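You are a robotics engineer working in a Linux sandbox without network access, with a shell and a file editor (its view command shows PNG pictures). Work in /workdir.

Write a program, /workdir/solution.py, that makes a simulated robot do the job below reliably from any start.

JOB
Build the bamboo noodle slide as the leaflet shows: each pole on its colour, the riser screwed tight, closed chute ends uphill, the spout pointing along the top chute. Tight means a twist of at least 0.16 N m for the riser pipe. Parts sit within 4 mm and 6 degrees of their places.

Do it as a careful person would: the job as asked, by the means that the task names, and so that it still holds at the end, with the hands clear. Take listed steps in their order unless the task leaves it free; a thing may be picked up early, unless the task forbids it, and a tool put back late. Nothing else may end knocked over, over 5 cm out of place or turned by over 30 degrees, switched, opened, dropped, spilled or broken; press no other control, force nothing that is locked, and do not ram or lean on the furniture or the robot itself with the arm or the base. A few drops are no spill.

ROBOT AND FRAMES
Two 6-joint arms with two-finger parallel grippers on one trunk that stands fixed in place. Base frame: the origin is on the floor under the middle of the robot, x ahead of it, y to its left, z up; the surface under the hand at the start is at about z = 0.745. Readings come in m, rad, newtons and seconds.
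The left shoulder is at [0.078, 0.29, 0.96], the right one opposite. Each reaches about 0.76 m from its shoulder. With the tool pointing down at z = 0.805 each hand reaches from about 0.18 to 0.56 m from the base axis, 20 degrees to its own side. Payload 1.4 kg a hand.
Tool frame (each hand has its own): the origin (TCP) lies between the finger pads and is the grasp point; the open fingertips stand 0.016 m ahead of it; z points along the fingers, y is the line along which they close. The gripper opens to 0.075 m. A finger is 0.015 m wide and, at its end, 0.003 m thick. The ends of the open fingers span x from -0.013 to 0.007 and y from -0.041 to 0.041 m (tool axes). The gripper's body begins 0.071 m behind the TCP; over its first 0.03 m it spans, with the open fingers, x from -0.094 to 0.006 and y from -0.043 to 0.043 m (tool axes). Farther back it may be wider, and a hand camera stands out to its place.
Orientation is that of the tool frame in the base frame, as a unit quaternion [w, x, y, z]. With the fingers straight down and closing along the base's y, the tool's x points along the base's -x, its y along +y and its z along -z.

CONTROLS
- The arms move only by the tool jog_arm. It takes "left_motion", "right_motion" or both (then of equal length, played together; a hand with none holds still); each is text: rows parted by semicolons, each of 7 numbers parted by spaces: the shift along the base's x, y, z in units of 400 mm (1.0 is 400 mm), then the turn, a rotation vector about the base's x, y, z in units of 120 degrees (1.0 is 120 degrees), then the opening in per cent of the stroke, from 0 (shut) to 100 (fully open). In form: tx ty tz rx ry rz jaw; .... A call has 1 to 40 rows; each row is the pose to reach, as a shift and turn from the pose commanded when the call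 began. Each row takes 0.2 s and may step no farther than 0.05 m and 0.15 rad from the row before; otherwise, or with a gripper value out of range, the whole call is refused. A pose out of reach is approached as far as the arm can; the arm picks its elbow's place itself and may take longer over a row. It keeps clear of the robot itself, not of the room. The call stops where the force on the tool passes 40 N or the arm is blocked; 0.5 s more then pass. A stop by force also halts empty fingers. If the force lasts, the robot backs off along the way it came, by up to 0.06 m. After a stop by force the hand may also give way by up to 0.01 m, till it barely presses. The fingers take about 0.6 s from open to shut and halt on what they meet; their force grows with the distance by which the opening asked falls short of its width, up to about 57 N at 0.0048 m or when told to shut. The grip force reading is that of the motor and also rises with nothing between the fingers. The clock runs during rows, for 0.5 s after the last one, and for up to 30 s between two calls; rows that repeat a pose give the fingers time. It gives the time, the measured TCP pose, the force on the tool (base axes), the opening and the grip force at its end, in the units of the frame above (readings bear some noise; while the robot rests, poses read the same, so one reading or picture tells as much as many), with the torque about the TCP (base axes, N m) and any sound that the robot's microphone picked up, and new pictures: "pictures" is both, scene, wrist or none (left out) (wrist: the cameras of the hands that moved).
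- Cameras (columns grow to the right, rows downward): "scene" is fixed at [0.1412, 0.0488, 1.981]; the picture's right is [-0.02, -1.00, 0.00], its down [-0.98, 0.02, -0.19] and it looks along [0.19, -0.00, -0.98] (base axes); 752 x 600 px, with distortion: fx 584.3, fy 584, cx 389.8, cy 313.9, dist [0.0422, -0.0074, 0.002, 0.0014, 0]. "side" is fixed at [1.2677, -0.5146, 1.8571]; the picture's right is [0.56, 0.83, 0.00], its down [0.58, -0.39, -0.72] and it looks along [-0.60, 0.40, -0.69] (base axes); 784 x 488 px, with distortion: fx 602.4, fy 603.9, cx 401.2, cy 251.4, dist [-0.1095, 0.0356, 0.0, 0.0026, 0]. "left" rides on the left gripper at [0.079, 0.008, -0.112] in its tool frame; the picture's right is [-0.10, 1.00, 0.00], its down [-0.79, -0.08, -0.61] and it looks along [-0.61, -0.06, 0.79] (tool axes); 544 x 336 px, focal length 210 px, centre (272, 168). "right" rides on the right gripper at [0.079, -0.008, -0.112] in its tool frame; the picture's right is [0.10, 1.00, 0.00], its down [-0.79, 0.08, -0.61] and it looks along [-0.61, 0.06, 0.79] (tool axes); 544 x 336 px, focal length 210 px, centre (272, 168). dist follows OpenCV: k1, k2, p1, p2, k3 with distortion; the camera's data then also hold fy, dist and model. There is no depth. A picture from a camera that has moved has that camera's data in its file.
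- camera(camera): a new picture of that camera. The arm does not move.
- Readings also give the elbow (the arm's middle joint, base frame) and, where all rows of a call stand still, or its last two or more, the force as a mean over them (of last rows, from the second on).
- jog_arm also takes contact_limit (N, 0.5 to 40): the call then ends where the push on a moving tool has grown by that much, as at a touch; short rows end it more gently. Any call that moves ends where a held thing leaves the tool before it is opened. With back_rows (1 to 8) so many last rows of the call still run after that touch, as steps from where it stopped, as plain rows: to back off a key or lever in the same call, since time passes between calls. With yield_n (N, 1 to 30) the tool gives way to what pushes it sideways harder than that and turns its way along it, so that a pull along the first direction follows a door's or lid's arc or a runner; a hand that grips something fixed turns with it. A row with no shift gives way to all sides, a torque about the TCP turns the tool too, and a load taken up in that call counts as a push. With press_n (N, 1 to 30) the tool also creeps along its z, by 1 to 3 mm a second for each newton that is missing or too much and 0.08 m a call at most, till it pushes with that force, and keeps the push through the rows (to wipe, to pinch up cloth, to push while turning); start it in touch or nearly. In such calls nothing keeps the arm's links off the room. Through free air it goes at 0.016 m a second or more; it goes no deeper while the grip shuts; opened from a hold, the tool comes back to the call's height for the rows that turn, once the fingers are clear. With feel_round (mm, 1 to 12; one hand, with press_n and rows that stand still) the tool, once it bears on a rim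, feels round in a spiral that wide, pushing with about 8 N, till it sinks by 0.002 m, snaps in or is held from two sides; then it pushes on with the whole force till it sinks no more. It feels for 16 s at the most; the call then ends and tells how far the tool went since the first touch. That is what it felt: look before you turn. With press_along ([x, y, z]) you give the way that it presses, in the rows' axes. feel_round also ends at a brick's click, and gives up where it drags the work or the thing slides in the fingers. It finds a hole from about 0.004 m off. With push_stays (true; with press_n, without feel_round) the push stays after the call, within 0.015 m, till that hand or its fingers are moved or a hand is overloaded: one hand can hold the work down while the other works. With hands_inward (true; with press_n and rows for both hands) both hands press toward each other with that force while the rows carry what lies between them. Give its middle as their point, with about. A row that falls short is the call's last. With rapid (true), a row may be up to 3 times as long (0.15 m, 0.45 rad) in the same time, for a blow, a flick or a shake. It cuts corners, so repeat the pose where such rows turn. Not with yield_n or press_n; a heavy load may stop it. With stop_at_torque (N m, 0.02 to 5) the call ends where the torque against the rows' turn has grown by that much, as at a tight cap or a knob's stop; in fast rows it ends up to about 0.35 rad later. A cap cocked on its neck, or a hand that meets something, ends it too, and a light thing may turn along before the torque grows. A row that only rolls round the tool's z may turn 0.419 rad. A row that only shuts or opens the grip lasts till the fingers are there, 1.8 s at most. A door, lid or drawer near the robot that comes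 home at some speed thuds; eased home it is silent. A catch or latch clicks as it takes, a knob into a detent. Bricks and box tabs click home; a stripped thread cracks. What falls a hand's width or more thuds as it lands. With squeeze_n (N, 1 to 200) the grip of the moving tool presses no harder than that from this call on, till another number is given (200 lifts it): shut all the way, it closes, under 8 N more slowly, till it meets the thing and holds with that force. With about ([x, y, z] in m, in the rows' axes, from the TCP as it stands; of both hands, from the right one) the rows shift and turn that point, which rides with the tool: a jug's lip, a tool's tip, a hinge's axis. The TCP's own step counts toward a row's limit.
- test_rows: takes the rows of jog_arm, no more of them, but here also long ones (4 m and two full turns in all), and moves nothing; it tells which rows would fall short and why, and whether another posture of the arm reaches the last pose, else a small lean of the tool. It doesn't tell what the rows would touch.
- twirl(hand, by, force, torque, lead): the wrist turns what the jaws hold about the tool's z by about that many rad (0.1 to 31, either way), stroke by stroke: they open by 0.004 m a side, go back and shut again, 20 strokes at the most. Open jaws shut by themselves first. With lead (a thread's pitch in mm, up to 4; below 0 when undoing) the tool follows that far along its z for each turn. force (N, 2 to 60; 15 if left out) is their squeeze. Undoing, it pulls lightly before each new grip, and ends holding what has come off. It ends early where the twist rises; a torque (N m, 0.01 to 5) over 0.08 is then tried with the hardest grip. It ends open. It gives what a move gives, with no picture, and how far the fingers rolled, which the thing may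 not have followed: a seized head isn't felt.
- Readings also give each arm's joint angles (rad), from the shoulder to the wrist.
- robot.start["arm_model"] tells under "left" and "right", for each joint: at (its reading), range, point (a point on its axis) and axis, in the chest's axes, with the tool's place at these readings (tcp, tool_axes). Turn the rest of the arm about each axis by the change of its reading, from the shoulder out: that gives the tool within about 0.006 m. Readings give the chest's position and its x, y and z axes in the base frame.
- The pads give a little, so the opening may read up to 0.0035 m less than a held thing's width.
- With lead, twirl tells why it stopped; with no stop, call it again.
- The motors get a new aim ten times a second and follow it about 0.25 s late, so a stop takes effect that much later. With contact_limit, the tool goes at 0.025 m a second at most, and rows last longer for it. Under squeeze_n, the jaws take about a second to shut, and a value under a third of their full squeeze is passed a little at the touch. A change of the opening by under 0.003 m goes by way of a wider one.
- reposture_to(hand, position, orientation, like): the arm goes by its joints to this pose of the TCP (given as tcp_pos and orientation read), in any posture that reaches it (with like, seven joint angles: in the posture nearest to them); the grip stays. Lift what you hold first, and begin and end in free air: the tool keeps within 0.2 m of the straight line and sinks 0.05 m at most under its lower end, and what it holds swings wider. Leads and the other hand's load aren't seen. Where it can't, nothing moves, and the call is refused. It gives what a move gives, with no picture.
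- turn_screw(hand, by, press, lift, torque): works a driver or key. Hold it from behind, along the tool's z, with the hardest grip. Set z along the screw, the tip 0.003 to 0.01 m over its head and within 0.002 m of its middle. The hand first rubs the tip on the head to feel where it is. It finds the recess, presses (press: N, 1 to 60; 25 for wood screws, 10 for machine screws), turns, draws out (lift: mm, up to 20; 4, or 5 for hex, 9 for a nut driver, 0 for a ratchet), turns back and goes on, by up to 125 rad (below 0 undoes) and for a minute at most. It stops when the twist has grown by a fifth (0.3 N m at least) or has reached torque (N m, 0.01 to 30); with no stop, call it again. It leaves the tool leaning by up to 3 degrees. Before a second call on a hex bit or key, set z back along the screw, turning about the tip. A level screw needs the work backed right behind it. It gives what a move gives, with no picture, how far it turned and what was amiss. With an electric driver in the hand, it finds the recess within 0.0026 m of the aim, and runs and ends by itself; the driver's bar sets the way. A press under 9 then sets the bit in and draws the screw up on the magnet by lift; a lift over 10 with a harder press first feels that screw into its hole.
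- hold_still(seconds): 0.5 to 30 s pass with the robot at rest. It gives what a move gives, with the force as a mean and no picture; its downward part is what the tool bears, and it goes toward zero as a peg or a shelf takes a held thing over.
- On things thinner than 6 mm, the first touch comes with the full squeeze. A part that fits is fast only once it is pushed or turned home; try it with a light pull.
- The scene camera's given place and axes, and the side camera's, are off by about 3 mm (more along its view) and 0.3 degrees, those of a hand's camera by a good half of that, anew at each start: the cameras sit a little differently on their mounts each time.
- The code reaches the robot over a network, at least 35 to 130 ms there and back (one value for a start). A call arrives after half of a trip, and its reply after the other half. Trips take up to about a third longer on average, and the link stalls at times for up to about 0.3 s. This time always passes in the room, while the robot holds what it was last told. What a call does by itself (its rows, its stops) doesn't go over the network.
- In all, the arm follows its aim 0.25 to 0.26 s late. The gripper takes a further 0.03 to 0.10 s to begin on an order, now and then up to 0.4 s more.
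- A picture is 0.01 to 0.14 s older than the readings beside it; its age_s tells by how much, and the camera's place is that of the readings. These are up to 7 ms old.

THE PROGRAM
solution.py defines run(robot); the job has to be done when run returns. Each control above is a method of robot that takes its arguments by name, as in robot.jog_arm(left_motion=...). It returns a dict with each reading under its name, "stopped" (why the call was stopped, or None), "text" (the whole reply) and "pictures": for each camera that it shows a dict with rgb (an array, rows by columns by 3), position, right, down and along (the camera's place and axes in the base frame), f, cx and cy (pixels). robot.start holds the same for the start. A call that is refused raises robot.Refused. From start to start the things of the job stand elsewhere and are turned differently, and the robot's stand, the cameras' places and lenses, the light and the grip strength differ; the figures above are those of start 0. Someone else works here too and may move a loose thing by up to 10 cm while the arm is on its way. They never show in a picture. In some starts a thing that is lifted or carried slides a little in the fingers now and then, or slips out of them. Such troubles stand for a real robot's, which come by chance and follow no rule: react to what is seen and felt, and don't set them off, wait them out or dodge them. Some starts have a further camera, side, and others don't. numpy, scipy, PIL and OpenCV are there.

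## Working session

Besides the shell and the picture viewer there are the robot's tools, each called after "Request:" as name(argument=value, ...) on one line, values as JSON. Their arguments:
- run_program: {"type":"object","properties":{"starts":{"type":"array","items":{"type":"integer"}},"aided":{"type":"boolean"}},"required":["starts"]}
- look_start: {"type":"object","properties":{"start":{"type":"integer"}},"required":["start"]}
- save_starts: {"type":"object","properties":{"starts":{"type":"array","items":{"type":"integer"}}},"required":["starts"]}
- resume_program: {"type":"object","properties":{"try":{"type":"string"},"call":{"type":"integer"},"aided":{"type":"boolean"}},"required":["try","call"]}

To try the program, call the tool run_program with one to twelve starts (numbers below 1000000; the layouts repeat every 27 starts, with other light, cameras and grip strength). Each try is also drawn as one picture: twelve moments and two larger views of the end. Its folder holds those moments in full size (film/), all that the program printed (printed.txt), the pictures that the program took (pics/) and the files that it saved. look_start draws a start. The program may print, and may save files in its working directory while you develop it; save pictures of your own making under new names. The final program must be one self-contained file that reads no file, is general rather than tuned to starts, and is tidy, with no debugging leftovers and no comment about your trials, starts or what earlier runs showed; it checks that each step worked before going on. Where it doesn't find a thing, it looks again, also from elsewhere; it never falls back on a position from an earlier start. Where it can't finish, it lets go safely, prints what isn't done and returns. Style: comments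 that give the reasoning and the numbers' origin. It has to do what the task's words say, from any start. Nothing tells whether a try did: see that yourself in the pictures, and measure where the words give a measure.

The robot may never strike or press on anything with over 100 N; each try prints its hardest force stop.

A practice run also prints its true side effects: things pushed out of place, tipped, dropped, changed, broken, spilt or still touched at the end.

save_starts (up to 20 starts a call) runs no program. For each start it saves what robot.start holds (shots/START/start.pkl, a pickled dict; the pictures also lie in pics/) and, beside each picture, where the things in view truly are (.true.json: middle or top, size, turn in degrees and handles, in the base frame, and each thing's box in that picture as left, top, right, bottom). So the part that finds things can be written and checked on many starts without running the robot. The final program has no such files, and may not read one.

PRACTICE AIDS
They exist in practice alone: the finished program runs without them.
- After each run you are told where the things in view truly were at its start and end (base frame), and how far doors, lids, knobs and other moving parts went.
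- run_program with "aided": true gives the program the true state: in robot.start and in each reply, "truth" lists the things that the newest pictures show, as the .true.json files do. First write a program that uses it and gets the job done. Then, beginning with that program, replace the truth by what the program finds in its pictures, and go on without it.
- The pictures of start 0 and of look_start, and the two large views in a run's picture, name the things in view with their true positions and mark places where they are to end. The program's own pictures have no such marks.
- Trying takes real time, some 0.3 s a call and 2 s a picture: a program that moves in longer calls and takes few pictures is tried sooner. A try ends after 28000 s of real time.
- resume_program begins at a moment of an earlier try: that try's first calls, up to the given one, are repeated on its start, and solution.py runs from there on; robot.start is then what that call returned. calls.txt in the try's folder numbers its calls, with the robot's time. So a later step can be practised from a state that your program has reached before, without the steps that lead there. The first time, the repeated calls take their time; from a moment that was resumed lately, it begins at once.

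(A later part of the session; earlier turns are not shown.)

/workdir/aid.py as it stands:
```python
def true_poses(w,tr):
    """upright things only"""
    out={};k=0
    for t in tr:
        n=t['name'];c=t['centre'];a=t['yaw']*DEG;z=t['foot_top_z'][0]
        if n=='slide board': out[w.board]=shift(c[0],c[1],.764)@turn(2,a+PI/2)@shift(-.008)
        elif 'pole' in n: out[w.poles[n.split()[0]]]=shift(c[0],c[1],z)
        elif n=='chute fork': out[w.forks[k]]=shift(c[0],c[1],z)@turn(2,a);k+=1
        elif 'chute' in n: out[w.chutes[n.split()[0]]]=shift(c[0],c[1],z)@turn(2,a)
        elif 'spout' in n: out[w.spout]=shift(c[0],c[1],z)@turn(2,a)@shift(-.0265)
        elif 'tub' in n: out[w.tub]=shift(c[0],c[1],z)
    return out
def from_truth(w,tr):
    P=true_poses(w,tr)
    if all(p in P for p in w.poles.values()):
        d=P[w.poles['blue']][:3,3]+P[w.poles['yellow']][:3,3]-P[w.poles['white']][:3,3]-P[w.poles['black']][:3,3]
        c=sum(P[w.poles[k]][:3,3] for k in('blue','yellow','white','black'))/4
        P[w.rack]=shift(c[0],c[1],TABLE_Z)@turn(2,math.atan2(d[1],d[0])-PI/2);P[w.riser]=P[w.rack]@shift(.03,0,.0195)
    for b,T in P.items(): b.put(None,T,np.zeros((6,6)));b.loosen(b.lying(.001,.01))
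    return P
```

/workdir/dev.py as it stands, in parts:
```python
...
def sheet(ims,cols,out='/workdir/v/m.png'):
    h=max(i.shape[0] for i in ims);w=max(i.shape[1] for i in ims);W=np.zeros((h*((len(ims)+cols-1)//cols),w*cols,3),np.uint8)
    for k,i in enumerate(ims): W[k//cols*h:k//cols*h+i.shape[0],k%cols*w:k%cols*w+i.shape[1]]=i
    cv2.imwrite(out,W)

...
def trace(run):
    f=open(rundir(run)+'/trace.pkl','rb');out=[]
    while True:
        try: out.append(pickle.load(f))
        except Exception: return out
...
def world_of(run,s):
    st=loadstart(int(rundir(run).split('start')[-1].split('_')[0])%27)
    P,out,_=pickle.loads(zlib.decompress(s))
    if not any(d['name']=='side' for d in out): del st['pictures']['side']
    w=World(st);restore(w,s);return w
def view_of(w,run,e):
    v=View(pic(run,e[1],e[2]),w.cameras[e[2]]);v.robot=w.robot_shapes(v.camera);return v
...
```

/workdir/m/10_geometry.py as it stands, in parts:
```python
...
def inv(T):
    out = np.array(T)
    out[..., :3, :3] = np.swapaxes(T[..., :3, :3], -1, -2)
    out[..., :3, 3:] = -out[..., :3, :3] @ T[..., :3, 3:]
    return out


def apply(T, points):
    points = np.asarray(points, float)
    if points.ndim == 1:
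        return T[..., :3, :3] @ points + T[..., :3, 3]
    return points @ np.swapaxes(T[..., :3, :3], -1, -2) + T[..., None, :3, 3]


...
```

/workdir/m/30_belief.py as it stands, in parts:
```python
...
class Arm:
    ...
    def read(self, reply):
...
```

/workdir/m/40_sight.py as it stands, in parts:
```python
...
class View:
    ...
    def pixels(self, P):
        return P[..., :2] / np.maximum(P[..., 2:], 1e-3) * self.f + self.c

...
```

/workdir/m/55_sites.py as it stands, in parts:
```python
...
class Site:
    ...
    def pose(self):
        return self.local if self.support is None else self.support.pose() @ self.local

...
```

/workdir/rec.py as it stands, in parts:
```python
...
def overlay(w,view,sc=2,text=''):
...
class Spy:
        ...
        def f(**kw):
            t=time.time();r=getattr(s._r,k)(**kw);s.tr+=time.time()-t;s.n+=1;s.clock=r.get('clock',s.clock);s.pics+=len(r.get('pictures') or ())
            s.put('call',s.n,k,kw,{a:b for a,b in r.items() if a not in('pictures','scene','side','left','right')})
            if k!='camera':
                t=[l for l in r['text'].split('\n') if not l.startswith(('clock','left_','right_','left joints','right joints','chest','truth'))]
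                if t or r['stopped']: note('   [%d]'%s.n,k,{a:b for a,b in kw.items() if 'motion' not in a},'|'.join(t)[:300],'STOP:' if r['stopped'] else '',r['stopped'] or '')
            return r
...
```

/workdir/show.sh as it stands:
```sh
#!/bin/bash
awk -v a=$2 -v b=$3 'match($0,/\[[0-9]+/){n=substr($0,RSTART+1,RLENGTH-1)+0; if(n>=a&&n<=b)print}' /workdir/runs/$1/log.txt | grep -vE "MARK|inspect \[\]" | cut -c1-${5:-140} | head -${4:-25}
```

Request:
run_program(starts=[54,56,57,59,60,63,64,67,68,70])

```text
start 54: the program ran to its end; ended at 1477 s after 821 calls; force stops 0; side effects: none; picture: runs/024_start54/film.png
truly, at the start (base frame, m): slide board middle [0.337, 0.154, 0.803], turned -88.0 degrees; medium chute middle [0.32, 0.507, 0.757], turned -180.0 degrees; short chute middle [0.284, 0.43, 0.757], turned 180.0 degrees; long chute middle [0.385, 0.608, 0.757], turned -167.0 degrees; red banded pole middle [0.472, -0.192, 0.808], turned -92.0 degrees; chute fork middle [0.517, 0.091, 0.765], turned -1.0 degrees; blue banded pole middle [0.473, -0.132, 0.836], turned -92.0 degrees; chute fork middle [0.544, -0.011, 0.765], turned -179.0 degrees; white banded pole middle [0.47, -0.252, 0.831], turned -92.0 degrees; chute fork middle [0.46, -0.321, 0.765], turned 99.0 degrees; yellow banded pole middle [0.533, -0.134, 0.87], turned -92.0 degrees; chute fork middle [0.659, -0.132, 0.765], turned 151.0 degrees; black banded pole middle [0.53, -0.254, 0.859], turned -92.0 degrees; chute fork middle [0.379, -0.279, 0.765], turned 1.0 degrees; bamboo spout middle [0.258, -0.316, 0.762], turned -11.0 degrees; wooden tub middle [0.271, -0.165, 0.769], turned -93.0 degrees
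truly, at the end (base frame, m): slide board middle [0.337, 0.154, 0.803], turned -88.0 degrees; medium chute middle [0.252, 0.099, 0.859], turned 92.0 degrees; short chute middle [0.356, -0.001, 0.919], turned -178.0 degrees; long chute middle [0.417, 0.159, 0.981], turned -88.0 degrees; red banded pole middle [0.255, 0.014, 0.808], turned -29.0 degrees; chute fork middle [0.414, 0.255, 0.981], turned 91.0 degrees; blue banded pole middle [0.417, 0.002, 0.836], turned 1.0 degrees; chute fork middle [0.327, -0.001, 0.904], turned -178.0 degrees; white banded pole middle [0.327, -0.001, 0.831], turned -119.0 degrees; chute fork middle [0.419, 0.087, 0.961], turned 91.0 degrees; yellow banded pole middle [0.414, 0.255, 0.87], turned 16.0 degrees; chute fork middle [0.255, 0.014, 0.858], turned 92.0 degrees; black banded pole middle [0.419, 0.086, 0.859], turned -103.0 degrees; chute fork middle [0.417, 0.002, 0.915], turned 2.0 degrees; bamboo spout middle [0.412, 0.314, 1.048], turned -89.0 degrees; wooden tub middle [0.274, 0.261, 0.789], turned -27.0 degrees
the slide is built

start 56: the program ran to its end; ended at 1723 s after 959 calls; force stops 0; side effects: none; picture: runs/024_start56/film.png
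truly, at the start (base frame, m): slide board middle [0.298, 0.053, 0.803], turned -88.0 degrees; medium chute middle [0.291, 0.41, 0.757], turned -179.0 degrees; short chute middle [0.268, 0.327, 0.757], turned -179.0 degrees; long chute middle [0.404, 0.506, 0.757], turned 170.0 degrees; red banded pole middle [0.441, -0.265, 0.808], turned -98.0 degrees; chute fork middle [0.337, -0.272, 0.765], turned 100.0 degrees; blue banded pole middle [0.449, -0.206, 0.836], turned -98.0 degrees; chute fork middle [0.51, -0.062, 0.765], turned -167.0 degrees; white banded pole middle [0.433, -0.325, 0.831], turned -98.0 degrees; chute fork middle [0.341, -0.208, 0.765], turned 92.0 degrees; yellow banded pole middle [0.509, -0.214, 0.87], turned -98.0 degrees; chute fork middle [0.314, -0.403, 0.765], turned -101.0 degrees; black banded pole middle [0.492, -0.333, 0.859], turned -98.0 degrees; chute fork middle [0.473, -0.395, 0.765], turned 90.0 degrees; bamboo spout middle [0.223, -0.407, 0.762], turned 65.0 degrees; wooden tub middle [0.21, -0.274, 0.769], turned -96.0 degrees
truly, at the end (base frame, m): slide board middle [0.312, 0.055, 0.803], turned -87.0 degrees; medium chute middle [0.229, -0.002, 0.859], turned 93.0 degrees; short chute middle [0.335, -0.099, 0.919], turned -176.0 degrees; long chute middle [0.392, 0.059, 0.981], turned -87.0 degrees; red banded pole middle [0.234, -0.088, 0.808], turned -86.0 degrees; chute fork middle [0.307, -0.1, 0.904], turned -177.0 degrees; blue banded pole middle [0.396, -0.096, 0.836], turned -87.0 degrees; chute fork middle [0.387, 0.157, 0.981], turned -87.0 degrees; white banded pole middle [0.307, -0.1, 0.831], turned 62.0 degrees; chute fork middle [0.234, -0.087, 0.858], turned 93.0 degrees; yellow banded pole middle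 [0.387, 0.157, 0.87], turned -12.0 degrees; chute fork middle [0.396, -0.096, 0.915], turned -177.0 degrees; black banded pole middle [0.396, -0.011, 0.859], turned -87.0 degrees; chute fork middle [0.396, -0.011, 0.961], turned 92.0 degrees; bamboo spout middle [0.384, 0.216, 1.048], turned -87.0 degrees; wooden tub middle [0.246, 0.159, 0.789], turned 165.0 degrees
the slide is built

start 57: the program ran to its end; ended at 1609 s after 941 calls; force stops 0; side effects: none; picture: runs/024_start57/film.png
truly, at the start (base frame, m): slide board middle [0.349, 0.117, 0.803], turned -89.0 degrees; medium chute middle [0.36, 0.455, 0.757], turned -180.0 degrees; short chute middle [0.305, 0.37, 0.757], turned -180.0 degrees; long chute middle [0.372, 0.551, 0.757], turned 169.0 degrees; red banded pole middle [0.475, -0.23, 0.808], turned -90.0 degrees; chute fork middle [0.609, -0.362, 0.765], turned -166.0 degrees; blue banded pole middle [0.475, -0.17, 0.836], turned -90.0 degrees; chute fork middle [0.554, -0.085, 0.765], turned -144.0 degrees; white banded pole middle [0.475, -0.29, 0.831], turned -90.0 degrees; chute fork middle [0.67, -0.153, 0.765], turned -67.0 degrees; yellow banded pole middle [0.535, -0.17, 0.87], turned -90.0 degrees; chute fork middle [0.42, -0.182, 0.765], turned 4.0 degrees; black banded pole middle [0.535, -0.29, 0.859], turned -90.0 degrees; chute fork middle [0.665, -0.217, 0.765], turned 80.0 degrees; bamboo spout middle [0.281, -0.385, 0.762], turned -14.0 degrees; wooden tub middle [0.299, -0.263, 0.769], turned -84.0 degrees
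truly, at the end (base frame, m): slide board middle [0.349, 0.117, 0.803], turned -89.0 degrees; medium chute middle [0.263, 0.064, 0.859], turned 91.0 degrees; short chute middle [0.366, -0.039, 0.919], turned -179.0 degrees; long chute middle [0.429, 0.119, 0.981], turned -89.0 degrees; red banded pole middle [0.265, -0.022, 0.808], turned 15.0 degrees; chute fork middle [0.265, -0.022, 0.858], turned -89.0 degrees; blue banded pole middle [0.427, -0.037, 0.836], turned 16.0 degrees; chute fork middle [0.428, 0.216, 0.981], turned -90.0 degrees; white banded pole middle [0.338, -0.038, 0.831], turned 30.0 degrees; chute fork middle [0.338, -0.038, 0.904], turned 0.0 degrees; yellow banded pole middle [0.428, 0.216, 0.87], turned -14.0 degrees; chute fork middle [0.43, 0.047, 0.961], turned -89.0 degrees; black banded pole middle [0.43, 0.047, 0.859], turned -89.0 degrees; chute fork middle [0.427, -0.037, 0.915], turned -179.0 degrees; bamboo spout middle [0.428, 0.275, 1.048], turned -88.0 degrees; wooden tub middle [0.287, 0.224, 0.789], turned -81.0 degrees
the riser does not go in
the slide is built

start 59: the program ran to its end; ended at 1726 s after 988 calls; force stops 0; side effects: none; picture: runs/024_start59/film.png
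truly, at the start (base frame, m): slide board middle [0.288, 0.04, 0.803], turned -89.0 degrees; medium chute middle [0.312, 0.427, 0.757], turned -180.0 degrees; short chute middle [0.31, 0.328, 0.757], turned -169.0 degrees; long chute middle [0.309, 0.531, 0.757], turned -167.0 degrees; red banded pole middle [0.425, -0.28, 0.808], turned -90.0 degrees; chute fork middle [0.351, -0.253, 0.765], turned -10.0 degrees; blue banded pole middle [0.425, -0.22, 0.836], turned -90.0 degrees; chute fork middle [0.484, 0.042, 0.765], turned 145.0 degrees; white banded pole middle [0.425, -0.34, 0.831], turned -90.0 degrees; chute fork middle [0.566, -0.418, 0.765], turned 41.0 degrees; yellow banded pole middle [0.485, -0.22, 0.87], turned -90.0 degrees; chute fork middle [0.32, -0.397, 0.765], turned -3.0 degrees; black banded pole middle [0.485, -0.34, 0.859], turned -90.0 degrees; chute fork middle [0.396, -0.415, 0.765], turned 5.0 degrees; bamboo spout middle [0.208, -0.431, 0.762], turned 18.0 degrees; wooden tub middle [0.207, -0.283, 0.769], turned -91.0 degrees
truly, at the end (base frame, m): slide board middle [0.309, 0.041, 0.803], turned -88.0 degrees; medium chute middle [0.225, -0.014, 0.859], turned 92.0 degrees; short chute middle [0.33, -0.115, 0.919], turned -178.0 degrees; long chute middle [0.39, 0.045, 0.981], turned -88.0 degrees; red banded pole middle [0.228, -0.101, 0.808], turned 1.0 degrees; chute fork middle [0.302, -0.114, 0.904], turned 2.0 degrees; blue banded pole middle [0.391, -0.111, 0.836], turned -88.0 degrees; chute fork middle [0.386, 0.141, 0.981], turned -88.0 degrees; white banded pole middle [0.302, -0.114, 0.831], turned -88.0 degrees; chute fork middle [0.229, -0.1, 0.858], turned 92.0 degrees; yellow banded pole middle [0.386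, 0.142, 0.87], turned -13.0 degrees; chute fork middle [0.391, -0.111, 0.915], turned 2.0 degrees; black banded pole middle [0.392, -0.027, 0.859], turned -88.0 degrees; chute fork middle [0.392, -0.026, 0.961], turned 92.0 degrees; bamboo spout middle [0.385, 0.2, 1.048], turned -86.0 degrees; wooden tub middle [0.245, 0.148, 0.789], turned 179.0 degrees
no hand can bring the fork to its place
no hand can bring the fork to its place
no hand can bring the fork to its place
the slide is built

start 60: the program ran to its end; ended at 1749 s after 980 calls; force stops 0; side effects: none; picture: runs/024_start60/film.png
truly, at the start (base frame, m): slide board middle [0.304, 0.004, 0.803], turned -93.0 degrees; medium chute middle [0.314, 0.344, 0.757], turned -179.0 degrees; short chute middle [0.267, 0.263, 0.757], turned -180.0 degrees; long chute middle [0.406, 0.447, 0.757], turned -176.0 degrees; red banded pole middle [0.434, -0.366, 0.808], turned -99.0 degrees; chute fork middle [0.387, -0.243, 0.765], turned -93.0 degrees; blue banded pole middle [0.443, -0.306, 0.836], turned -99.0 degrees; chute fork middle [0.336, -0.311, 0.765], turned -18.0 degrees; white banded pole middle [0.424, -0.425, 0.831], turned -99.0 degrees; chute fork middle [0.495, -0.158, 0.765], turned -46.0 degrees; yellow banded pole middle [0.503, -0.316, 0.87], turned -99.0 degrees; chute fork middle [0.316, -0.435, 0.765], turned -67.0 degrees; black banded pole middle [0.483, -0.435, 0.859], turned -99.0 degrees; chute fork middle [0.684, -0.306, 0.765], turned -167.0 degrees; bamboo spout middle [0.217, -0.451, 0.762], turned -8.0 degrees; wooden tub middle [0.219, -0.315, 0.769], turned -91.0 degrees
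truly, at the end (base frame, m): slide board middle [0.305, 0.004, 0.803], turned -93.0 degrees; medium chute middle [0.216, -0.045, 0.859], turned 87.0 degrees; short chute middle [0.313, -0.152, 0.919], turned 177.0 degrees; long chute middle [0.386, 0.003, 0.981], turned -92.0 degrees; red banded pole middle [0.213, -0.13, 0.808], turned -2.0 degrees; chute fork middle [0.285, -0.15, 0.904], turned -172.0 degrees; blue banded pole middle [0.374, -0.154, 0.836], turned -93.0 degrees; chute fork middle [0.382, -0.069, 0.961], turned -93.0 degrees; chute fork middle [0.374, -0.153, 0.915], turned -2.0 degrees; yellow banded pole middle [0.39, 0.098, 0.87], turned -18.0 degrees; chute fork middle [0.389, 0.099, 0.981], turned -92.0 degrees; black banded pole middle [0.382, -0.07, 0.859], turned -92.0 degrees; chute fork middle [0.213, -0.13, 0.858], turned -93.0 degrees; bamboo spout middle [0.392, 0.158, 1.048], turned -94.0 degrees; wooden tub middle [0.25, 0.113, 0.789], turned -22.0 degrees; noodle basket middle [0.249, 0.113, 0.803], turned 66.0 degrees
the slide is built

start 63: the program ran to its end; ended at 1624 s after 945 calls; force stops 0; side effects: none; picture: runs/024_start63/film.png
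truly, at the start (base frame, m): slide board middle [0.287, 0.087, 0.803], turned -93.0 degrees; medium chute middle [0.31, 0.455, 0.757], turned -180.0 degrees; short chute middle [0.314, 0.371, 0.757], turned 172.0 degrees; long chute middle [0.401, 0.54, 0.757], turned 178.0 degrees; red banded pole middle [0.425, -0.23, 0.808], turned -90.0 degrees; chute fork middle [0.468, -0.028, 0.765], turned 11.0 degrees; blue banded pole middle [0.425, -0.17, 0.836], turned -90.0 degrees; chute fork middle [0.331, -0.211, 0.765], turned -167.0 degrees; white banded pole middle [0.425, -0.29, 0.831], turned -90.0 degrees; chute fork middle [0.589, -0.354, 0.765], turned -5.0 degrees; yellow banded pole middle [0.485, -0.17, 0.87], turned -90.0 degrees; chute fork middle [0.327, -0.322, 0.765], turned -60.0 degrees; black banded pole middle [0.485, -0.29, 0.859], turned -90.0 degrees; chute fork middle [0.625, -0.247, 0.765], turned 121.0 degrees; bamboo spout middle [0.221, -0.336, 0.762], turned 75.0 degrees; wooden tub middle [0.208, -0.21, 0.769], turned -90.0 degrees
truly, at the end (base frame, m): slide board middle [0.308, 0.088, 0.803], turned -92.0 degrees; medium chute middle [0.22, 0.037, 0.859], turned 88.0 degrees; short chute middle [0.317, -0.067, 0.919], turned 178.0 degrees; long chute middle [0.387, 0.088, 0.981], turned -92.0 degrees; chute fork middle [0.391, 0.184, 0.981], turned 88.0 degrees; blue banded pole middle [0.379, -0.069, 0.836], turned -92.0 degrees; chute fork middle [0.386, 0.016, 0.961], turned 88.0 degrees; white banded pole middle [0.289, -0.066, 0.831], turned -91.0 degrees; chute fork middle [0.218, -0.047, 0.858], turned 88.0 degrees; yellow banded pole middle [0.391, 0.184, 0.87], turned -47.0 degrees; chute fork middle [0.379, -0.068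, 0.915], turned -1.0 degrees; black banded pole middle [0.385, 0.015, 0.859], turned -92.0 degrees; chute fork middle [0.29, -0.066, 0.904], turned 178.0 degrees; bamboo spout middle [0.393, 0.243, 1.048], turned -92.0 degrees; wooden tub middle [0.252, 0.197, 0.789], turned 166.0 degrees; noodle basket middle [0.252, 0.197, 0.803], turned -121.0 degrees
the short chute has left the fingers
the slide is built

start 64: the program ran to its end; ended at 2074 s after 1175 calls; force stops 0; side effects: none; picture: runs/024_start64/film.png
truly, at the start (base frame, m): slide board middle [0.284, 0.14, 0.803], turned -91.0 degrees; medium chute middle [0.325, 0.516, 0.757], turned 180.0 degrees; short chute middle [0.296, 0.438, 0.757], turned 176.0 degrees; long chute middle [0.382, 0.626, 0.757], turned 165.0 degrees; red banded pole middle [0.425, -0.18, 0.808], turned -90.0 degrees; chute fork middle [0.512, 0.076, 0.765], turned 70.0 degrees; blue banded pole middle [0.425, -0.12, 0.836], turned -90.0 degrees; chute fork middle [0.567, -0.198, 0.765], turned 93.0 degrees; white banded pole middle [0.425, -0.24, 0.831], turned -90.0 degrees; chute fork middle [0.33, -0.14, 0.765], turned 57.0 degrees; yellow banded pole middle [0.485, -0.12, 0.87], turned -90.0 degrees; chute fork middle [0.379, -0.32, 0.765], turned -108.0 degrees; black banded pole middle [0.485, -0.24, 0.859], turned -90.0 degrees; chute fork middle [0.543, -0.303, 0.765], turned -168.0 degrees; bamboo spout middle [0.268, -0.317, 0.762], turned 15.0 degrees; wooden tub middle [0.208, -0.16, 0.769], turned -90.0 degrees
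truly, at the end (base frame, m): slide board middle [0.301, 0.141, 0.803], turned -92.0 degrees; medium chute middle [0.213, 0.09, 0.859], turned 89.0 degrees; short chute middle [0.311, -0.015, 0.919], turned 178.0 degrees; long chute middle [0.381, 0.141, 0.981], turned -92.0 degrees; chute fork middle [0.211, 0.005, 0.858], turned 89.0 degrees; blue banded pole middle [0.373, -0.016, 0.836], turned 43.0 degrees; chute fork middle [0.284, -0.013, 0.904], turned 178.0 degrees; white banded pole middle [0.284, -0.013, 0.831], turned -91.0 degrees; chute fork middle [0.383, 0.237, 0.981], turned 88.0 degrees; yellow banded pole middle [0.383, 0.238, 0.87], turned 14.0 degrees; chute fork middle [0.38, 0.069, 0.961], turned -92.0 degrees; black banded pole middle [0.379, 0.069, 0.859], turned -91.0 degrees; chute fork middle [0.373, -0.015, 0.915], turned -2.0 degrees; bamboo spout middle [0.381, 0.297, 1.048], turned -101.0 degrees; wooden tub middle [0.244, 0.25, 0.789], turned -24.0 degrees; noodle basket middle [0.245, 0.249, 0.803], turned -106.0 degrees
the hand does not get to the tub
the hand does not get to the tub
the hand does not get to the tub
the hand does not get to the tub
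the hand does not get to the tub
the hand does not get to the tub
the short chute does not lie well in the fingers
the slide is built

start 67: the program ran to its end; ended at 1684 s after 969 calls; force stops 0; side effects: none; picture: runs/024_start67/film.png
truly, at the start (base frame, m): slide board middle [0.296, 0.109, 0.803], turned -92.0 degrees; medium chute middle [0.31, 0.455, 0.757], turned -180.0 degrees; short chute middle [0.245, 0.371, 0.757], turned -178.0 degrees; long chute middle [0.332, 0.558, 0.757], turned 171.0 degrees; red banded pole middle [0.424, -0.251, 0.808], turned -91.0 degrees; chute fork middle [0.592, -0.34, 0.765], turned -1.0 degrees; blue banded pole middle [0.425, -0.191, 0.836], turned -91.0 degrees; chute fork middle [0.515, 0.109, 0.765], turned 45.0 degrees; white banded pole middle [0.424, -0.311, 0.831], turned -91.0 degrees; chute fork middle [0.709, -0.109, 0.765], turned 41.0 degrees; yellow banded pole middle [0.485, -0.191, 0.87], turned -91.0 degrees; chute fork middle [0.471, -0.38, 0.765], turned 95.0 degrees; black banded pole middle [0.484, -0.311, 0.859], turned -91.0 degrees; chute fork middle [0.349, -0.197, 0.765], turned 86.0 degrees; bamboo spout middle [0.346, -0.28, 0.762], turned -68.0 degrees; wooden tub middle [0.214, -0.223, 0.769], turned -87.0 degrees
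truly, at the end (base frame, m): slide board middle [0.308, 0.108, 0.803], turned -93.0 degrees; medium chute middle [0.219, 0.058, 0.859], turned 87.0 degrees; short chute middle [0.316, -0.047, 0.919], turned 178.0 degrees; long chute middle [0.388, 0.104, 0.981], turned -93.0 degrees; red banded pole middle [0.216, -0.026, 0.808], turned 146.0 degrees; chute fork middle [0.288, -0.045, 0.904], turned 176.0 degrees; blue banded pole middle [0.377, -0.05, 0.836], turned -3.0 degrees; chute fork middle [0.393, 0.203, 0.981], turned 87.0 degrees; white banded pole middle [0.287, -0.046, 0.831], turned 57.0 degrees; chute fork middle [0.215, -0.025, 0.858], turned 88.0 degrees; yellow banded pole middle [0.393, 0.203, 0.87], turned -18.0 degrees; chute fork middle [0.384, 0.034, 0.961], turned 87.0 degrees; black banded pole middle [0.384, 0.034, 0.859], turned -107.0 degrees; chute fork middle [0.377, -0.049, 0.915], turned 177.0 degrees; bamboo spout middle [0.395, 0.261, 1.048], turned -93.0 degrees; wooden tub middle [0.252, 0.218, 0.789], turned -20.0 degrees
the hand does not get to the fork
the slide is built

start 68: the program ran to its end; ended at 1717 s after 918 calls; force stops 0; side effects: none; picture: runs/024_start68/film.png
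truly, at the start (base frame, m): slide board middle [0.312, 0.157, 0.803], turned -90.0 degrees; medium chute middle [0.307, 0.538, 0.757], turned -180.0 degrees; short chute middle [0.352, 0.462, 0.757], turned 178.0 degrees; long chute middle [0.279, 0.627, 0.757], turned -176.0 degrees; red banded pole middle [0.427, -0.17, 0.808], turned -88.0 degrees; chute fork middle [0.345, -0.156, 0.765], turned -113.0 degrees; blue banded pole middle [0.424, -0.11, 0.836], turned -88.0 degrees; chute fork middle [0.627, -0.271, 0.765], turned 107.0 degrees; white banded pole middle [0.429, -0.23, 0.831], turned -88.0 degrees; chute fork middle [0.625, -0.123, 0.765], turned 23.0 degrees; yellow banded pole middle [0.484, -0.107, 0.87], turned -88.0 degrees; chute fork middle [0.566, -0.215, 0.765], turned 95.0 degrees; black banded pole middle [0.489, -0.227, 0.859], turned -88.0 degrees; chute fork middle [0.309, -0.298, 0.765], turned 118.0 degrees; bamboo spout middle [0.213, -0.303, 0.762], turned -24.0 degrees; wooden tub middle [0.213, -0.151, 0.769], turned -95.0 degrees
truly, at the end (base frame, m): slide board middle [0.312, 0.158, 0.803], turned -90.0 degrees; medium chute middle [0.226, 0.105, 0.859], turned 90.0 degrees; short chute middle [0.328, 0.002, 0.919], turned -180.0 degrees; long chute middle [0.392, 0.159, 0.981], turned -90.0 degrees; red banded pole middle [0.227, 0.019, 0.808], turned 30.0 degrees; chute fork middle [0.393, 0.256, 0.981], turned -90.0 degrees; blue banded pole middle [0.389, 0.003, 0.836], turned 45.0 degrees; chute fork middle [0.393, 0.087, 0.961], turned 90.0 degrees; white banded pole middle [0.299, 0.003, 0.831], turned -90.0 degrees; chute fork middle [0.226, 0.02, 0.858], turned 90.0 degrees; yellow banded pole middle [0.392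, 0.256, 0.87], turned 0.0 degrees; chute fork middle [0.299, 0.004, 0.904], turned 179.0 degrees; black banded pole middle [0.393, 0.087, 0.859], turned -90.0 degrees; chute fork middle [0.389, 0.003, 0.915], turned -180.0 degrees; bamboo spout middle [0.392, 0.315, 1.048], turned -90.0 degrees; wooden tub middle [0.253, 0.265, 0.789], turned -8.0 degrees
the hand does not get to the tub
the hand does not get to the tub
the slide is built

start 70: the program ran to its end; ended at 1620 s after 894 calls; force stops 0; side effects: none; picture: runs/024_start70/film.png
truly, at the start (base frame, m): slide board middle [0.318, -0.013, 0.803], turned -91.0 degrees; medium chute middle [0.31, 0.355, 0.757], turned -180.0 degrees; short chute middle [0.3, 0.256, 0.757], turned 171.0 degrees; long chute middle [0.376, 0.473, 0.757], turned 160.0 degrees; red banded pole middle [0.427, -0.342, 0.808], turned -91.0 degrees; chute fork middle [0.541, -0.192, 0.765], turned -174.0 degrees; blue banded pole middle [0.428, -0.282, 0.836], turned -91.0 degrees; chute fork middle [0.331, -0.348, 0.765], turned -138.0 degrees; white banded pole middle [0.427, -0.402, 0.831], turned -91.0 degrees; chute fork middle [0.343, -0.433, 0.765], turned 87.0 degrees; yellow banded pole middle [0.488, -0.282, 0.87], turned -91.0 degrees; chute fork middle [0.233, -0.477, 0.765], turned 97.0 degrees; black banded pole middle [0.487, -0.402, 0.859], turned -91.0 degrees; chute fork middle [0.588, -0.41, 0.765], turned -41.0 degrees; bamboo spout middle [0.216, -0.417, 0.762], turned -14.0 degrees; wooden tub middle [0.208, -0.31, 0.769], turned -90.0 degrees
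truly, at the end (base frame, m): slide board middle [0.319, -0.012, 0.803], turned -91.0 degrees; medium chute middle [0.233, -0.062, 0.859], turned 89.0 degrees; short chute middle [0.331, -0.168, 0.919], turned 179.0 degrees; long chute middle [0.398, -0.012, 0.981], turned -91.0 degrees; red banded pole middle [0.231, -0.148, 0.808], turned 43.0 degrees; blue banded pole middle [0.392, -0.168, 0.836], turned -91.0 degrees; chute fork middle [0.398, -0.084, 0.961], turned -92.0 degrees; white banded pole middle [0.303, -0.167, 0.831], turned 58.0 degrees; chute fork middle [0.304, -0.166, 0.904], turned -1.0 degrees; yellow banded pole middle [0.401, 0.085, 0.87], turned -17.0 degrees; chute fork middle [0.231, -0.148, 0.858], turned 89.0 degrees; black banded pole middle [0.398, -0.084, 0.859], turned -105.0 degrees; chute fork middle [0.402, 0.085, 0.981], turned -91.0 degrees; bamboo spout middle [0.404, 0.144, 1.048], turned -89.0 degrees; noodle basket middle [0.261, 0.098, 0.803], turned -62.0 degrees; riser pipe middle [0.403, 0.17, 0.908], turned -46.0 degrees
the slide is built
```

```bash
cd /workdir; grep -E "RESULT fork|FINAL (fork|spout)" runs/024_start60/log.txt | cut -c1-140; echo; awk '/PLAN spout/{n=NR} {a[NR]=$0} END{for(i=n;i<=NR;i++)print a[i]}' runs/024_start64/log.txt | grep -vE "MARK|FINAL [^s]| step " | cut -c1-140
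```

```text
[441 826s] RESULT fork site [-0.3111 -0.3366  0.0496] [-0.0097  0.2973  0.2381] [110.7816 141.    ] True
[477 885s] RESULT fork site [-0.3558  0.4277 -0.1013] [-0.1318  0.1959 -0.1336] [157.2092 176.    ] True
[516 947s] RESULT fork site [-0.2449 -0.5753  0.2639] [-0.2261 -0.0528  0.151 ] [140.1224 155.    ] True
[554 1012s] RESULT fork site [-0.4822 -0.1776  0.337 ] [-0.1789  0.3979  0.075 ] [151.3 167. ] True
[591 1080s] RESULT fork site [ 0.2873 -0.3962  0.088 ] [ 0.8116 -1.5385 -5.836 ] [121.0193 153.    ] True
[630 1140s] RESULT fork site [0.1837 0.2058 0.1131] [-0.1036 -0.0368  0.108 ] [ 97.8995 112.    ] True
[980 1748s] FINAL fork [-0.2 -0.3  0.1] [-0.   0.1  0.1]
[980 1748s] FINAL fork [-0.4  0.   0.2] [ 0.  -0.2 -0.2]
[980 1748s] FINAL fork [-0.2 -0.7  0.1] [-0.1  0.2  0.4]
[980 1748s] FINAL fork [-0.5 -0.4  0.1] [-0.1  0.   1.2]
[980 1748s] FINAL fork [ 0.2  0.4 -0. ] [-0.3 -0.1  0.6]
[980 1748s] FINAL spout [-0.6  0.4  0. ] [-0.4  1.2 -1.3]

[1115 1967s] PLAN spout left direct 0.90 [ 0.0046 -0.0027  0.0198] [-0.75   0.433 -0.5  ] 0.032
[1117 1973s] pregrasp spout [101.4483 154.    ] [-0.     -0.0014 -0.0001 -0.0009 -0.0048 -0.0028]
[1121 1978s] at [-0.0002  0.0003  0.0003  0.0001 -0.0002  0.0002] [0.4 0.1 0.9]
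[1122 1979s] shut 0.0304 0.032 [ 0.91 -0.31  0.97]
[1124 1982s] load spout [-0.0001 -0.      0.0002  0.0036 -0.0115 -0.0049] [49.9751 78.    ] 0.0304
[1124 1982s] then direct 0.18
[1128 1984s] load spout [-0.0006 -0.0001  0.0005  0.0043 -0.017  -0.0028] [ 64.1731 102.    ] 0.0304
[1129 1986s] watch 14 [0.0012] 0.0013
[1133 1993s] load spout [-0.0005 -0.0001  0.0008  0.0067 -0.0166 -0.0017] [49.0323 86.    ] 0.0304
[1138 1996s] hover [-0.2045 -0.367 ] [0.7873 0.6221 0.3804]
[1139 1999s]  first [-1.9239  1.0308  6.0907] [ 1.4 -1.2  1.6]
[1142 2000s] load spout [-0.0005 -0.0002  0.0009  0.0063 -0.0192 -0.0002] [36.8682 65.    ] 0.0301
[1142 2000s]  down [-2.142   1.5168  0.1671] [ 0.9 -0.3  3.4]
[1147 2007s] RESULT spout site [-2.5551  1.3626  0.101 ] [1.8609 0.4929 0.6656] [49.3536 75.    ] True
[1152 2021s] inspect []
[1154 2026s] examine strainer [46.918 65.   ]
[1154 2026s] audit strainer [-0.2365 -1.7749 -1.0392]
[1157 2035s] examine short chute [ 92.171 144.   ]
[1159 2038s] examine short chute [137.3418 157.    ]
[1159 2038s] audit short chute [2.0432 0.7549 0.461 ]
[1161 2040s] examine medium chute [ 96.4389 171.    ]
[1164 2050s] examine medium chute [127.7602 135.    ]
[1164 2050s] audit medium chute [-2.3274  0.1253  1.0766]
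[1166 2052s] examine long chute [180.7745 266.    ]
[1169 2061s] examine long chute [123.7921 135.    ]
[1169 2061s] audit long chute [0.6604 0.283  0.5966]
[1172 2070s] examine spout [ 75.9191 115.    ]
[1172 2070s] audit spout [-0.9457  1.1325  0.2905]
[1175 2074s] FINAL strainer [-0.2 -1.6 -1.1] [-0.1  0.6  0. ]
[1175 2074s] FINAL short chute [2.3 0.6 0.4] [-0.2  0.  -0.2]
[1175 2074s] FINAL spout [-1.1  1.   0.3] [-0.1  0.8 -2.6]
[1175 2074s] real 1768 s, robot calls 1445 s, 458 pics
```

```bash
cd /workdir; ./show.sh 024_start60 520 980 200 130 | grep -E "PLAN|RESULT|TROUBLE|refit|slipped|inspect|heard" | cut -c1-135; cat > e3.py <<'E'
exec(open('dev.py').read())
run='024_start60';tr=trace(run)
w=world_of(run,[e for e in tr if e[0]=='look'][-1][4]);f=[f for f in w.forks if f.parent is w.poles['white']][0];key='fork'+str(f.index.start)
print([(e[1],e[2][0],int(e[5][key][0]),int(e[5][key][1])) for e in tr if e[0]=='look' and e[1]>550 and key in e[5] and e[5][key][1]>25])
E
python3 e3.py
```

```text
[522 963s] PLAN fork right direct 1.11 [0.     0.002  0.0222] [-0.     -0.3827 -0.9239] 0.022
[554 1012s] RESULT fork site [-0.4822 -0.1776  0.337 ] [-0.1789  0.3979  0.075 ] [151.3 167. ] True
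[559 1028s] PLAN fork right [ 0.5534 -0.3613  0.745 ] 5.48 [-0.0092  0.      0.0244] [ 0.7071  0.     -0.7071] 0.068
[591 1080s] RESULT fork site [ 0.2873 -0.3962  0.088 ] [ 0.8116 -1.5385 -5.836 ] [121.0193 153.    ] True
[596 1096s] inspect ['red pole 12/29', 'fork 30/65']
[596 1096s] PLAN fork right direct 0.94 [-0.     -0.0045  0.0205] [ 0.      0.2588 -0.9659] 0.022
[630 1140s] RESULT fork site [0.1837 0.2058 0.1131] [-0.1036 -0.0368  0.108 ] [ 97.8995 112.    ] True
[635 1156s] inspect ['fork 27/65']
[635 1156s] PLAN tub right direct 0.53 [-0.004   0.063   0.0432] [ 0.2588  0.     -0.9659] 0.006
[659 1188s] inspect ['fork 29/69']
[659 1188s] PLAN tub right direct 0.27 [-0.004   0.063   0.0432] [ 0.2588  0.     -0.9659] 0.006
[668 1203s] refit tub 250.7521 507.0 (0.2966, 0.5121, 0.6243) [-0.0001 -0.0001 -0.0005 -0.0038 -0.0041  0.0136]
[687 1231s] RESULT tub site [ 2.0342 -0.0605  0.7179] [ 0.0518 -0.0295  0.    ] [372.981 407.   ] True
[691 1244s] inspect ['fork 29/69']
[691 1244s] PLAN strainer left direct 0.04 [-0.002   0.0634  0.0328] [ 0.     -0.2079 -0.9781] 0.0114
[721 1290s] RESULT strainer site [ 0.6374 -0.7476 -0.8051] [ 0.1266  0.196  -0.0002] [214.0051 270.    ] True
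[725 1303s] inspect ['fork 29/69']
[725 1303s] PLAN strainer left direct 0.08 [-0.004   0.0632  0.0321] [ 0.2588 -0.2008 -0.9448] 0.0114
[753 1342s] RESULT strainer site [-0.8794 -0.799  -0.7221] [-0.1247  0.5881  0.0006] [208.4688 248.    ] True
[758 1356s] inspect ['fork 31/69']
[758 1356s] PLAN medium chute left direct 0.44 [ 0.002 -0.     0.024] [-0.  0. -1.] 0.052
[787 1406s] RESULT medium chute site [0.3793 0.4225 0.8152] [ 0.0714  0.4643 -0.115 ] [338.5536 408.    ] True
[792 1423s] inspect ['red pole 6/14', 'fork 27/69']
[792 1423s] PLAN short chute left [0.4482 0.3612 0.745 ] 2.61 [-0.013 -0.     0.024] [-0.  0. -1.] 0.052
[812 1452s] inspect ['fork 29/69']
[812 1452s] PLAN short chute left [0.3523 0.3163 0.745 ] 3.09 [ 0.002  -0.0243  0.0237] [-0.      0.342  -0.9397] 0.0065
[829 1480s] RESULT short chute station [ 0.0069 -2.5573 -0.1357] [-0.1105 -0.0296  0.3177] [162.8434 201.    ] True
[832 1486s] inspect ['fork 28/69']
[832 1486s] PLAN short chute left direct 0.57 [-0.0101 -0.      0.0211] [-0.7071  0.     -0.7071] 0.052
[860 1528s] RESULT short chute site [ 1.2393 -0.1303  0.6746] [-0.2752 -0.0474 -0.0314] [328.0046 394.    ] True
[864 1542s] PLAN long chute left [0.2931 0.3582 0.745 ] 2.68 [ 0.002 -0.     0.024] [-0.  0. -1.] 0.052
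[881 1572s] RESULT long chute station [ 1.3744 -0.2237 -0.0397] [-0.0019 -0.0251 -0.3541] [181.4041 205.    ] True
[884 1577s] inspect ['red pole 6/14']
[884 1577s] PLAN long chute left direct 1.56 [ 0.011  -0.0241  0.0229] [ 0.2588  0.3304 -0.9077] 0.0065
[913 1619s] RESULT long chute site [-1.0956  1.3518  0.3413] [0.1508 0.1255 0.0729] [351.7049 450.    ] True
[918 1632s] inspect ['red pole 5/11']
[918 1632s] PLAN spout left direct 0.86 [-0.0043 -0.0025  0.0211] [ 0.6124  0.3536 -0.7071] 0.032
[950 1677s] RESULT spout site [-0.1235  0.6925 -0.077 ] [-0.1207 -0.3783 -0.2311] [144.0121 179.    ] True
[955 1689s] inspect ['red pole 4/10', 'fork 16/34']
[(553, 'r', 76, 83), (554, 'l', 74, 84), (558, 's', 34, 41), (571, 'r', 153, 173), (576, 'r', 123, 133), (577, 'l', 27, 37), (579, 'r', 88, 97), (580, 'l', 26, 38), (585, 'r', 32, 104), (586, 'l', 17, 37), (590, 'r', 22, 82), (591, 'l', 28, 67), (595, 's', 15, 42), (598, 'r', 24, 50), (600, 'r', 18, 38), (616, 'l', 33, 89), (619, 'l', 34, 84), (625, 'l', 19, 63), (629, 'r', 22, 46), (630, 'l', 39, 89), (634, 's', 13, 42), (655, 's', 13, 42), (656, 's', 18, 27), (658, 's', 13, 42), (659, 's', 16, 27), (661, 'r', 6, 94), (668, 'r', 3, 90), (668, 'r', 4, 90), (672, 's', 13, 42), (673, 's', 16, 27), (687, 'l', 12, 31), (690, 's', 13, 42), (691, 's', 16, 27), (706, 's', 13, 42), (707, 's', 16, 27), (724, 's', 13, 42), (725, 's', 16, 27), (737, 's', 13, 42), (738, 's', 17, 27), (757, 's', 13, 42), (758, 's', 18, 27), (772, 's', 17, 27), (777, 'r', 43, 100), (780, 'r', 41, 99), (787, 'r', 41, 97), (791, 's', 13, 42), (792, 's', 14, 27), (808, 's', 12, 42), (809, 's', 16, 27), (811, 's', 13, 42), (812, 's', 16, 27), (831, 's', 12, 42), (832, 's', 15, 27), (849, 'r', 8, 40), (852, 'r', 13, 54), (859, 'l', 16, 37), (860, 'r', 15, 60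), (902, 'r', 23, 47), (905, 'r', 23, 47), (913, 'r', 23, 45), (929, 'l', 12, 31), (935, 'l', 11, 30), (938, 'l', 11, 30), (944, 'l', 12, 32), (949, 'l', 8, 27), (964, 'r', 13, 39), (966, 'r', 26, 59), (971, 'l', 10, 28), (974, 'r', 20, 39)]
```

```bash
cd /workdir; ./show.sh 024_start60 558 592 40 140; cat ov.py | head -30; python3 ov.py 024_start60 2 1.4 579-586
```

```text
[559 1028s] PLAN fork right [ 0.5534 -0.3613  0.745 ] 5.48 [-0.0092  0.      0.0244] [ 0.7071  0.     -0.7071] 0.068
[561 1035s] pregrasp fork [53.9935 66.    ] [-0.0005 -0.0005 -0.0001  0.0007 -0.0002 -0.0053]
[565 1040s] at [-0.0011  0.0002  0.      0.0012 -0.0021  0.0015] [-3.5  1.2  0.7]
[566 1041s] shut 0.0703 0.068 [-2.18  0.09  0.54]
[568 1043s] load fork [ 0.001   0.0002 -0.0002 -0.0103 -0.0135  0.0879] [59.6645 95.    ] 0.0703
[568 1043s] then direct 1.63
[573 1053s] load fork [ 0.0013  0.0004 -0.0003  0.0216 -0.0178  0.1034] [ 61.3296 110.    ] 0.0703
[574 1055s] watch 14 [0.001] 0.0012
[577 1063s] load fork [ 0.0014  0.0006 -0.0005  0.0484 -0.0176  0.1156] [ 76.7814 136.    ] 0.0703
[581 1067s]  step [-0.3099 -0.1808 18.6218]
[582 1068s]  step [ 0.2454  0.0287 16.3702]
[582 1068s] hover [-0.1371 -0.1835] [0.455  0.4263 0.3296]
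[583 1070s]  first [ 0.5466 -0.8976  4.138 ] [ 0.9 -0.4  0.7]
[586 1072s] load fork [ 0.0006  0.0007  0.001   0.0705 -0.0233  0.1253] [ 72.8921 124.    ] 0.0703
[586 1072s]  down [ 3.2569 -0.2211  0.1017] [-2.6 -2.4  7.4]
[591 1080s] RESULT fork site [ 0.2873 -0.3962  0.088 ] [ 0.8116 -1.5385 -5.836 ] [121.0193 153.    ] True
"""python3 ov.py run cols scale call... : overlays after the looks (call numbers, or a-b ranges; suffix :cam filter)"""
exec(open('dev.py').read())
run,cols,sc=sys.argv[1],int(sys.argv[2]),float(sys.argv[3]);L=[e for e in trace(run) if e[0]=='look'];ims=[]
for a in sys.argv[4:]:
    a,_,cam=a.partition(':');a,_,b=a.partition('-');b=b or a
    for e in L:
        if int(a)<=e[1]<=int(b) and (not cam or e[2] in cam.replace('w','left right')):
            w=world_of(run,e[4]);v=view_of(w,run,e);im=overlay(w,v,sc,'%d %s'%e[1:3])
            if e[2] in('left','right'): im=im[::-1,::-1].copy();cv2.putText(im,'%d %s'%e[1:3],(4,14),0,.5,(0,255,255),1)
            ims.append(im)
sheet(ims,cols)
```

View /workdir/v/m.png

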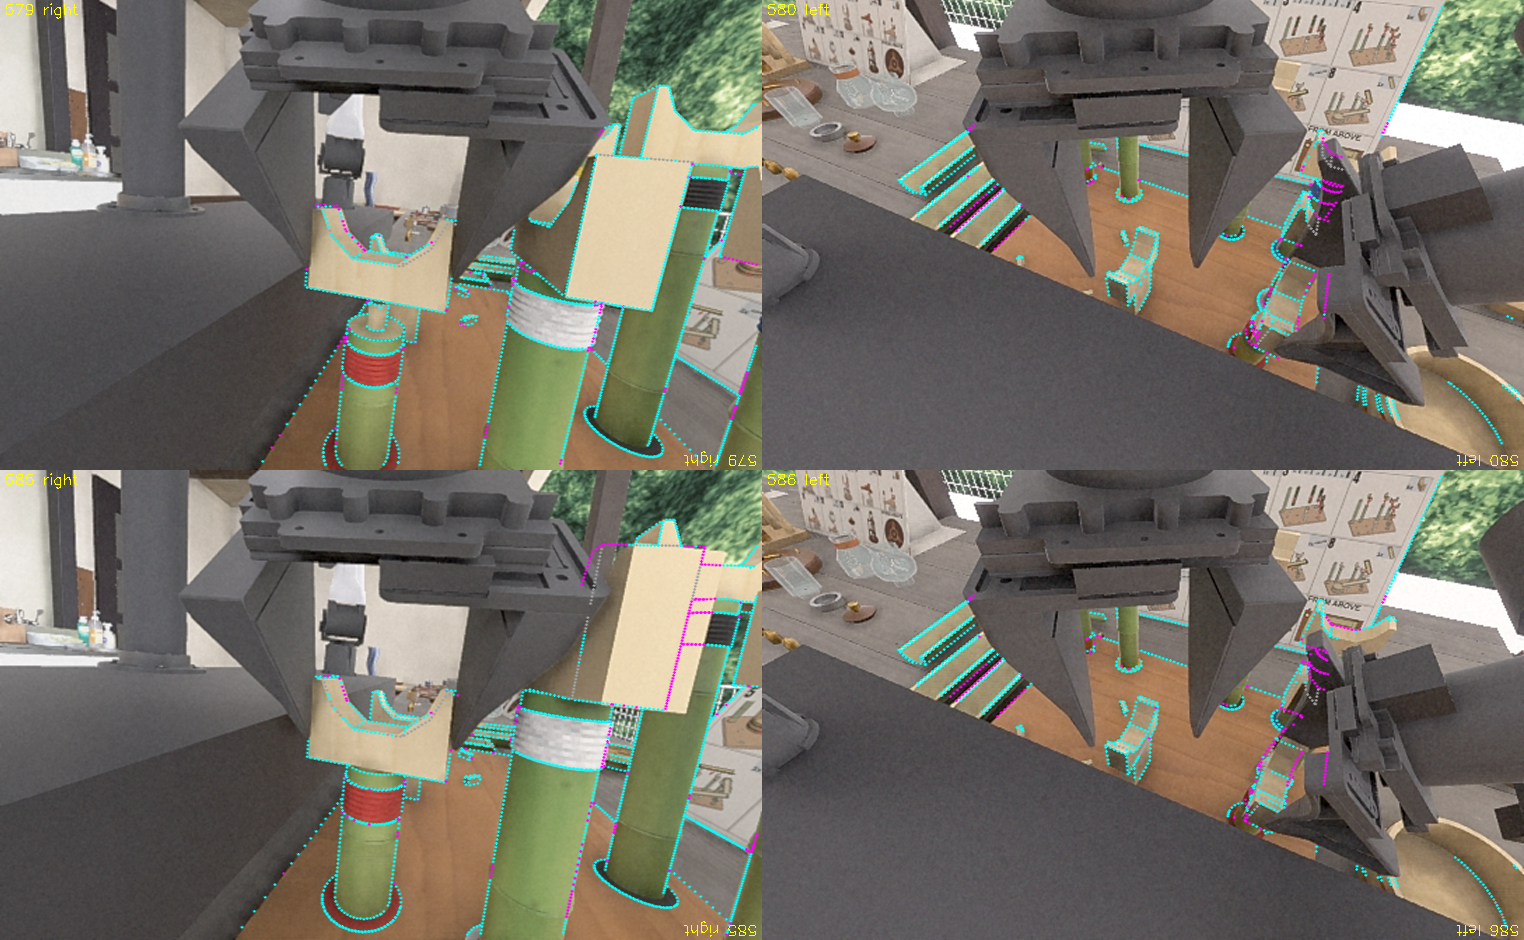

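```bash
cd /workdir; cat > crop2.py <<'E'
"""python3 crop2.py run name cols a-b : crops round a body after each look"""
exec(open('dev.py').read())
run,name,cols=sys.argv[1],sys.argv[2],int(sys.argv[3]);ims=[]
for rg in sys.argv[4:]:
  a,_,b=rg.partition('-');b=b or a
  for e in trace(run):
    if e[0]=='look' and int(a)<=e[1]<=int(b):
        w=world_of(run,e[4]);v=view_of(w,run,e)
        B=[f for f in w.forks if f.parent is w.poles[name[5:]]][0] if name.startswith('fork:') else [t for t in w.things if t.name==name][0]
        h,c=e[5].get(B.name+str(B.index.start),(0,0))
        if c<15: continue
        uv=v.pixels(apply(inv(v.T)@B.pose(),B.kind.shape.points));m=(uv.min(0)+uv.max(0))/2;r=np.ptp(uv,axis=0).max()/2+8;sc=160/r
        im=overlay(w,v,sc);M=np.float32([[1,0,160-m[0]*sc],[0,1,160-m[1]*sc]]);im=cv2.warpAffine(im,M,(320,320))
        cv2.putText(im,'%d %s %d/%d'%(e[1],e[2],h,c),(4,14),0,.5,(0,255,255),1);ims.append(im)
sheet(ims,cols)
E
python3 crop2.py 024_start64 spout 5 1124-1175
```

```text
(no output)
```

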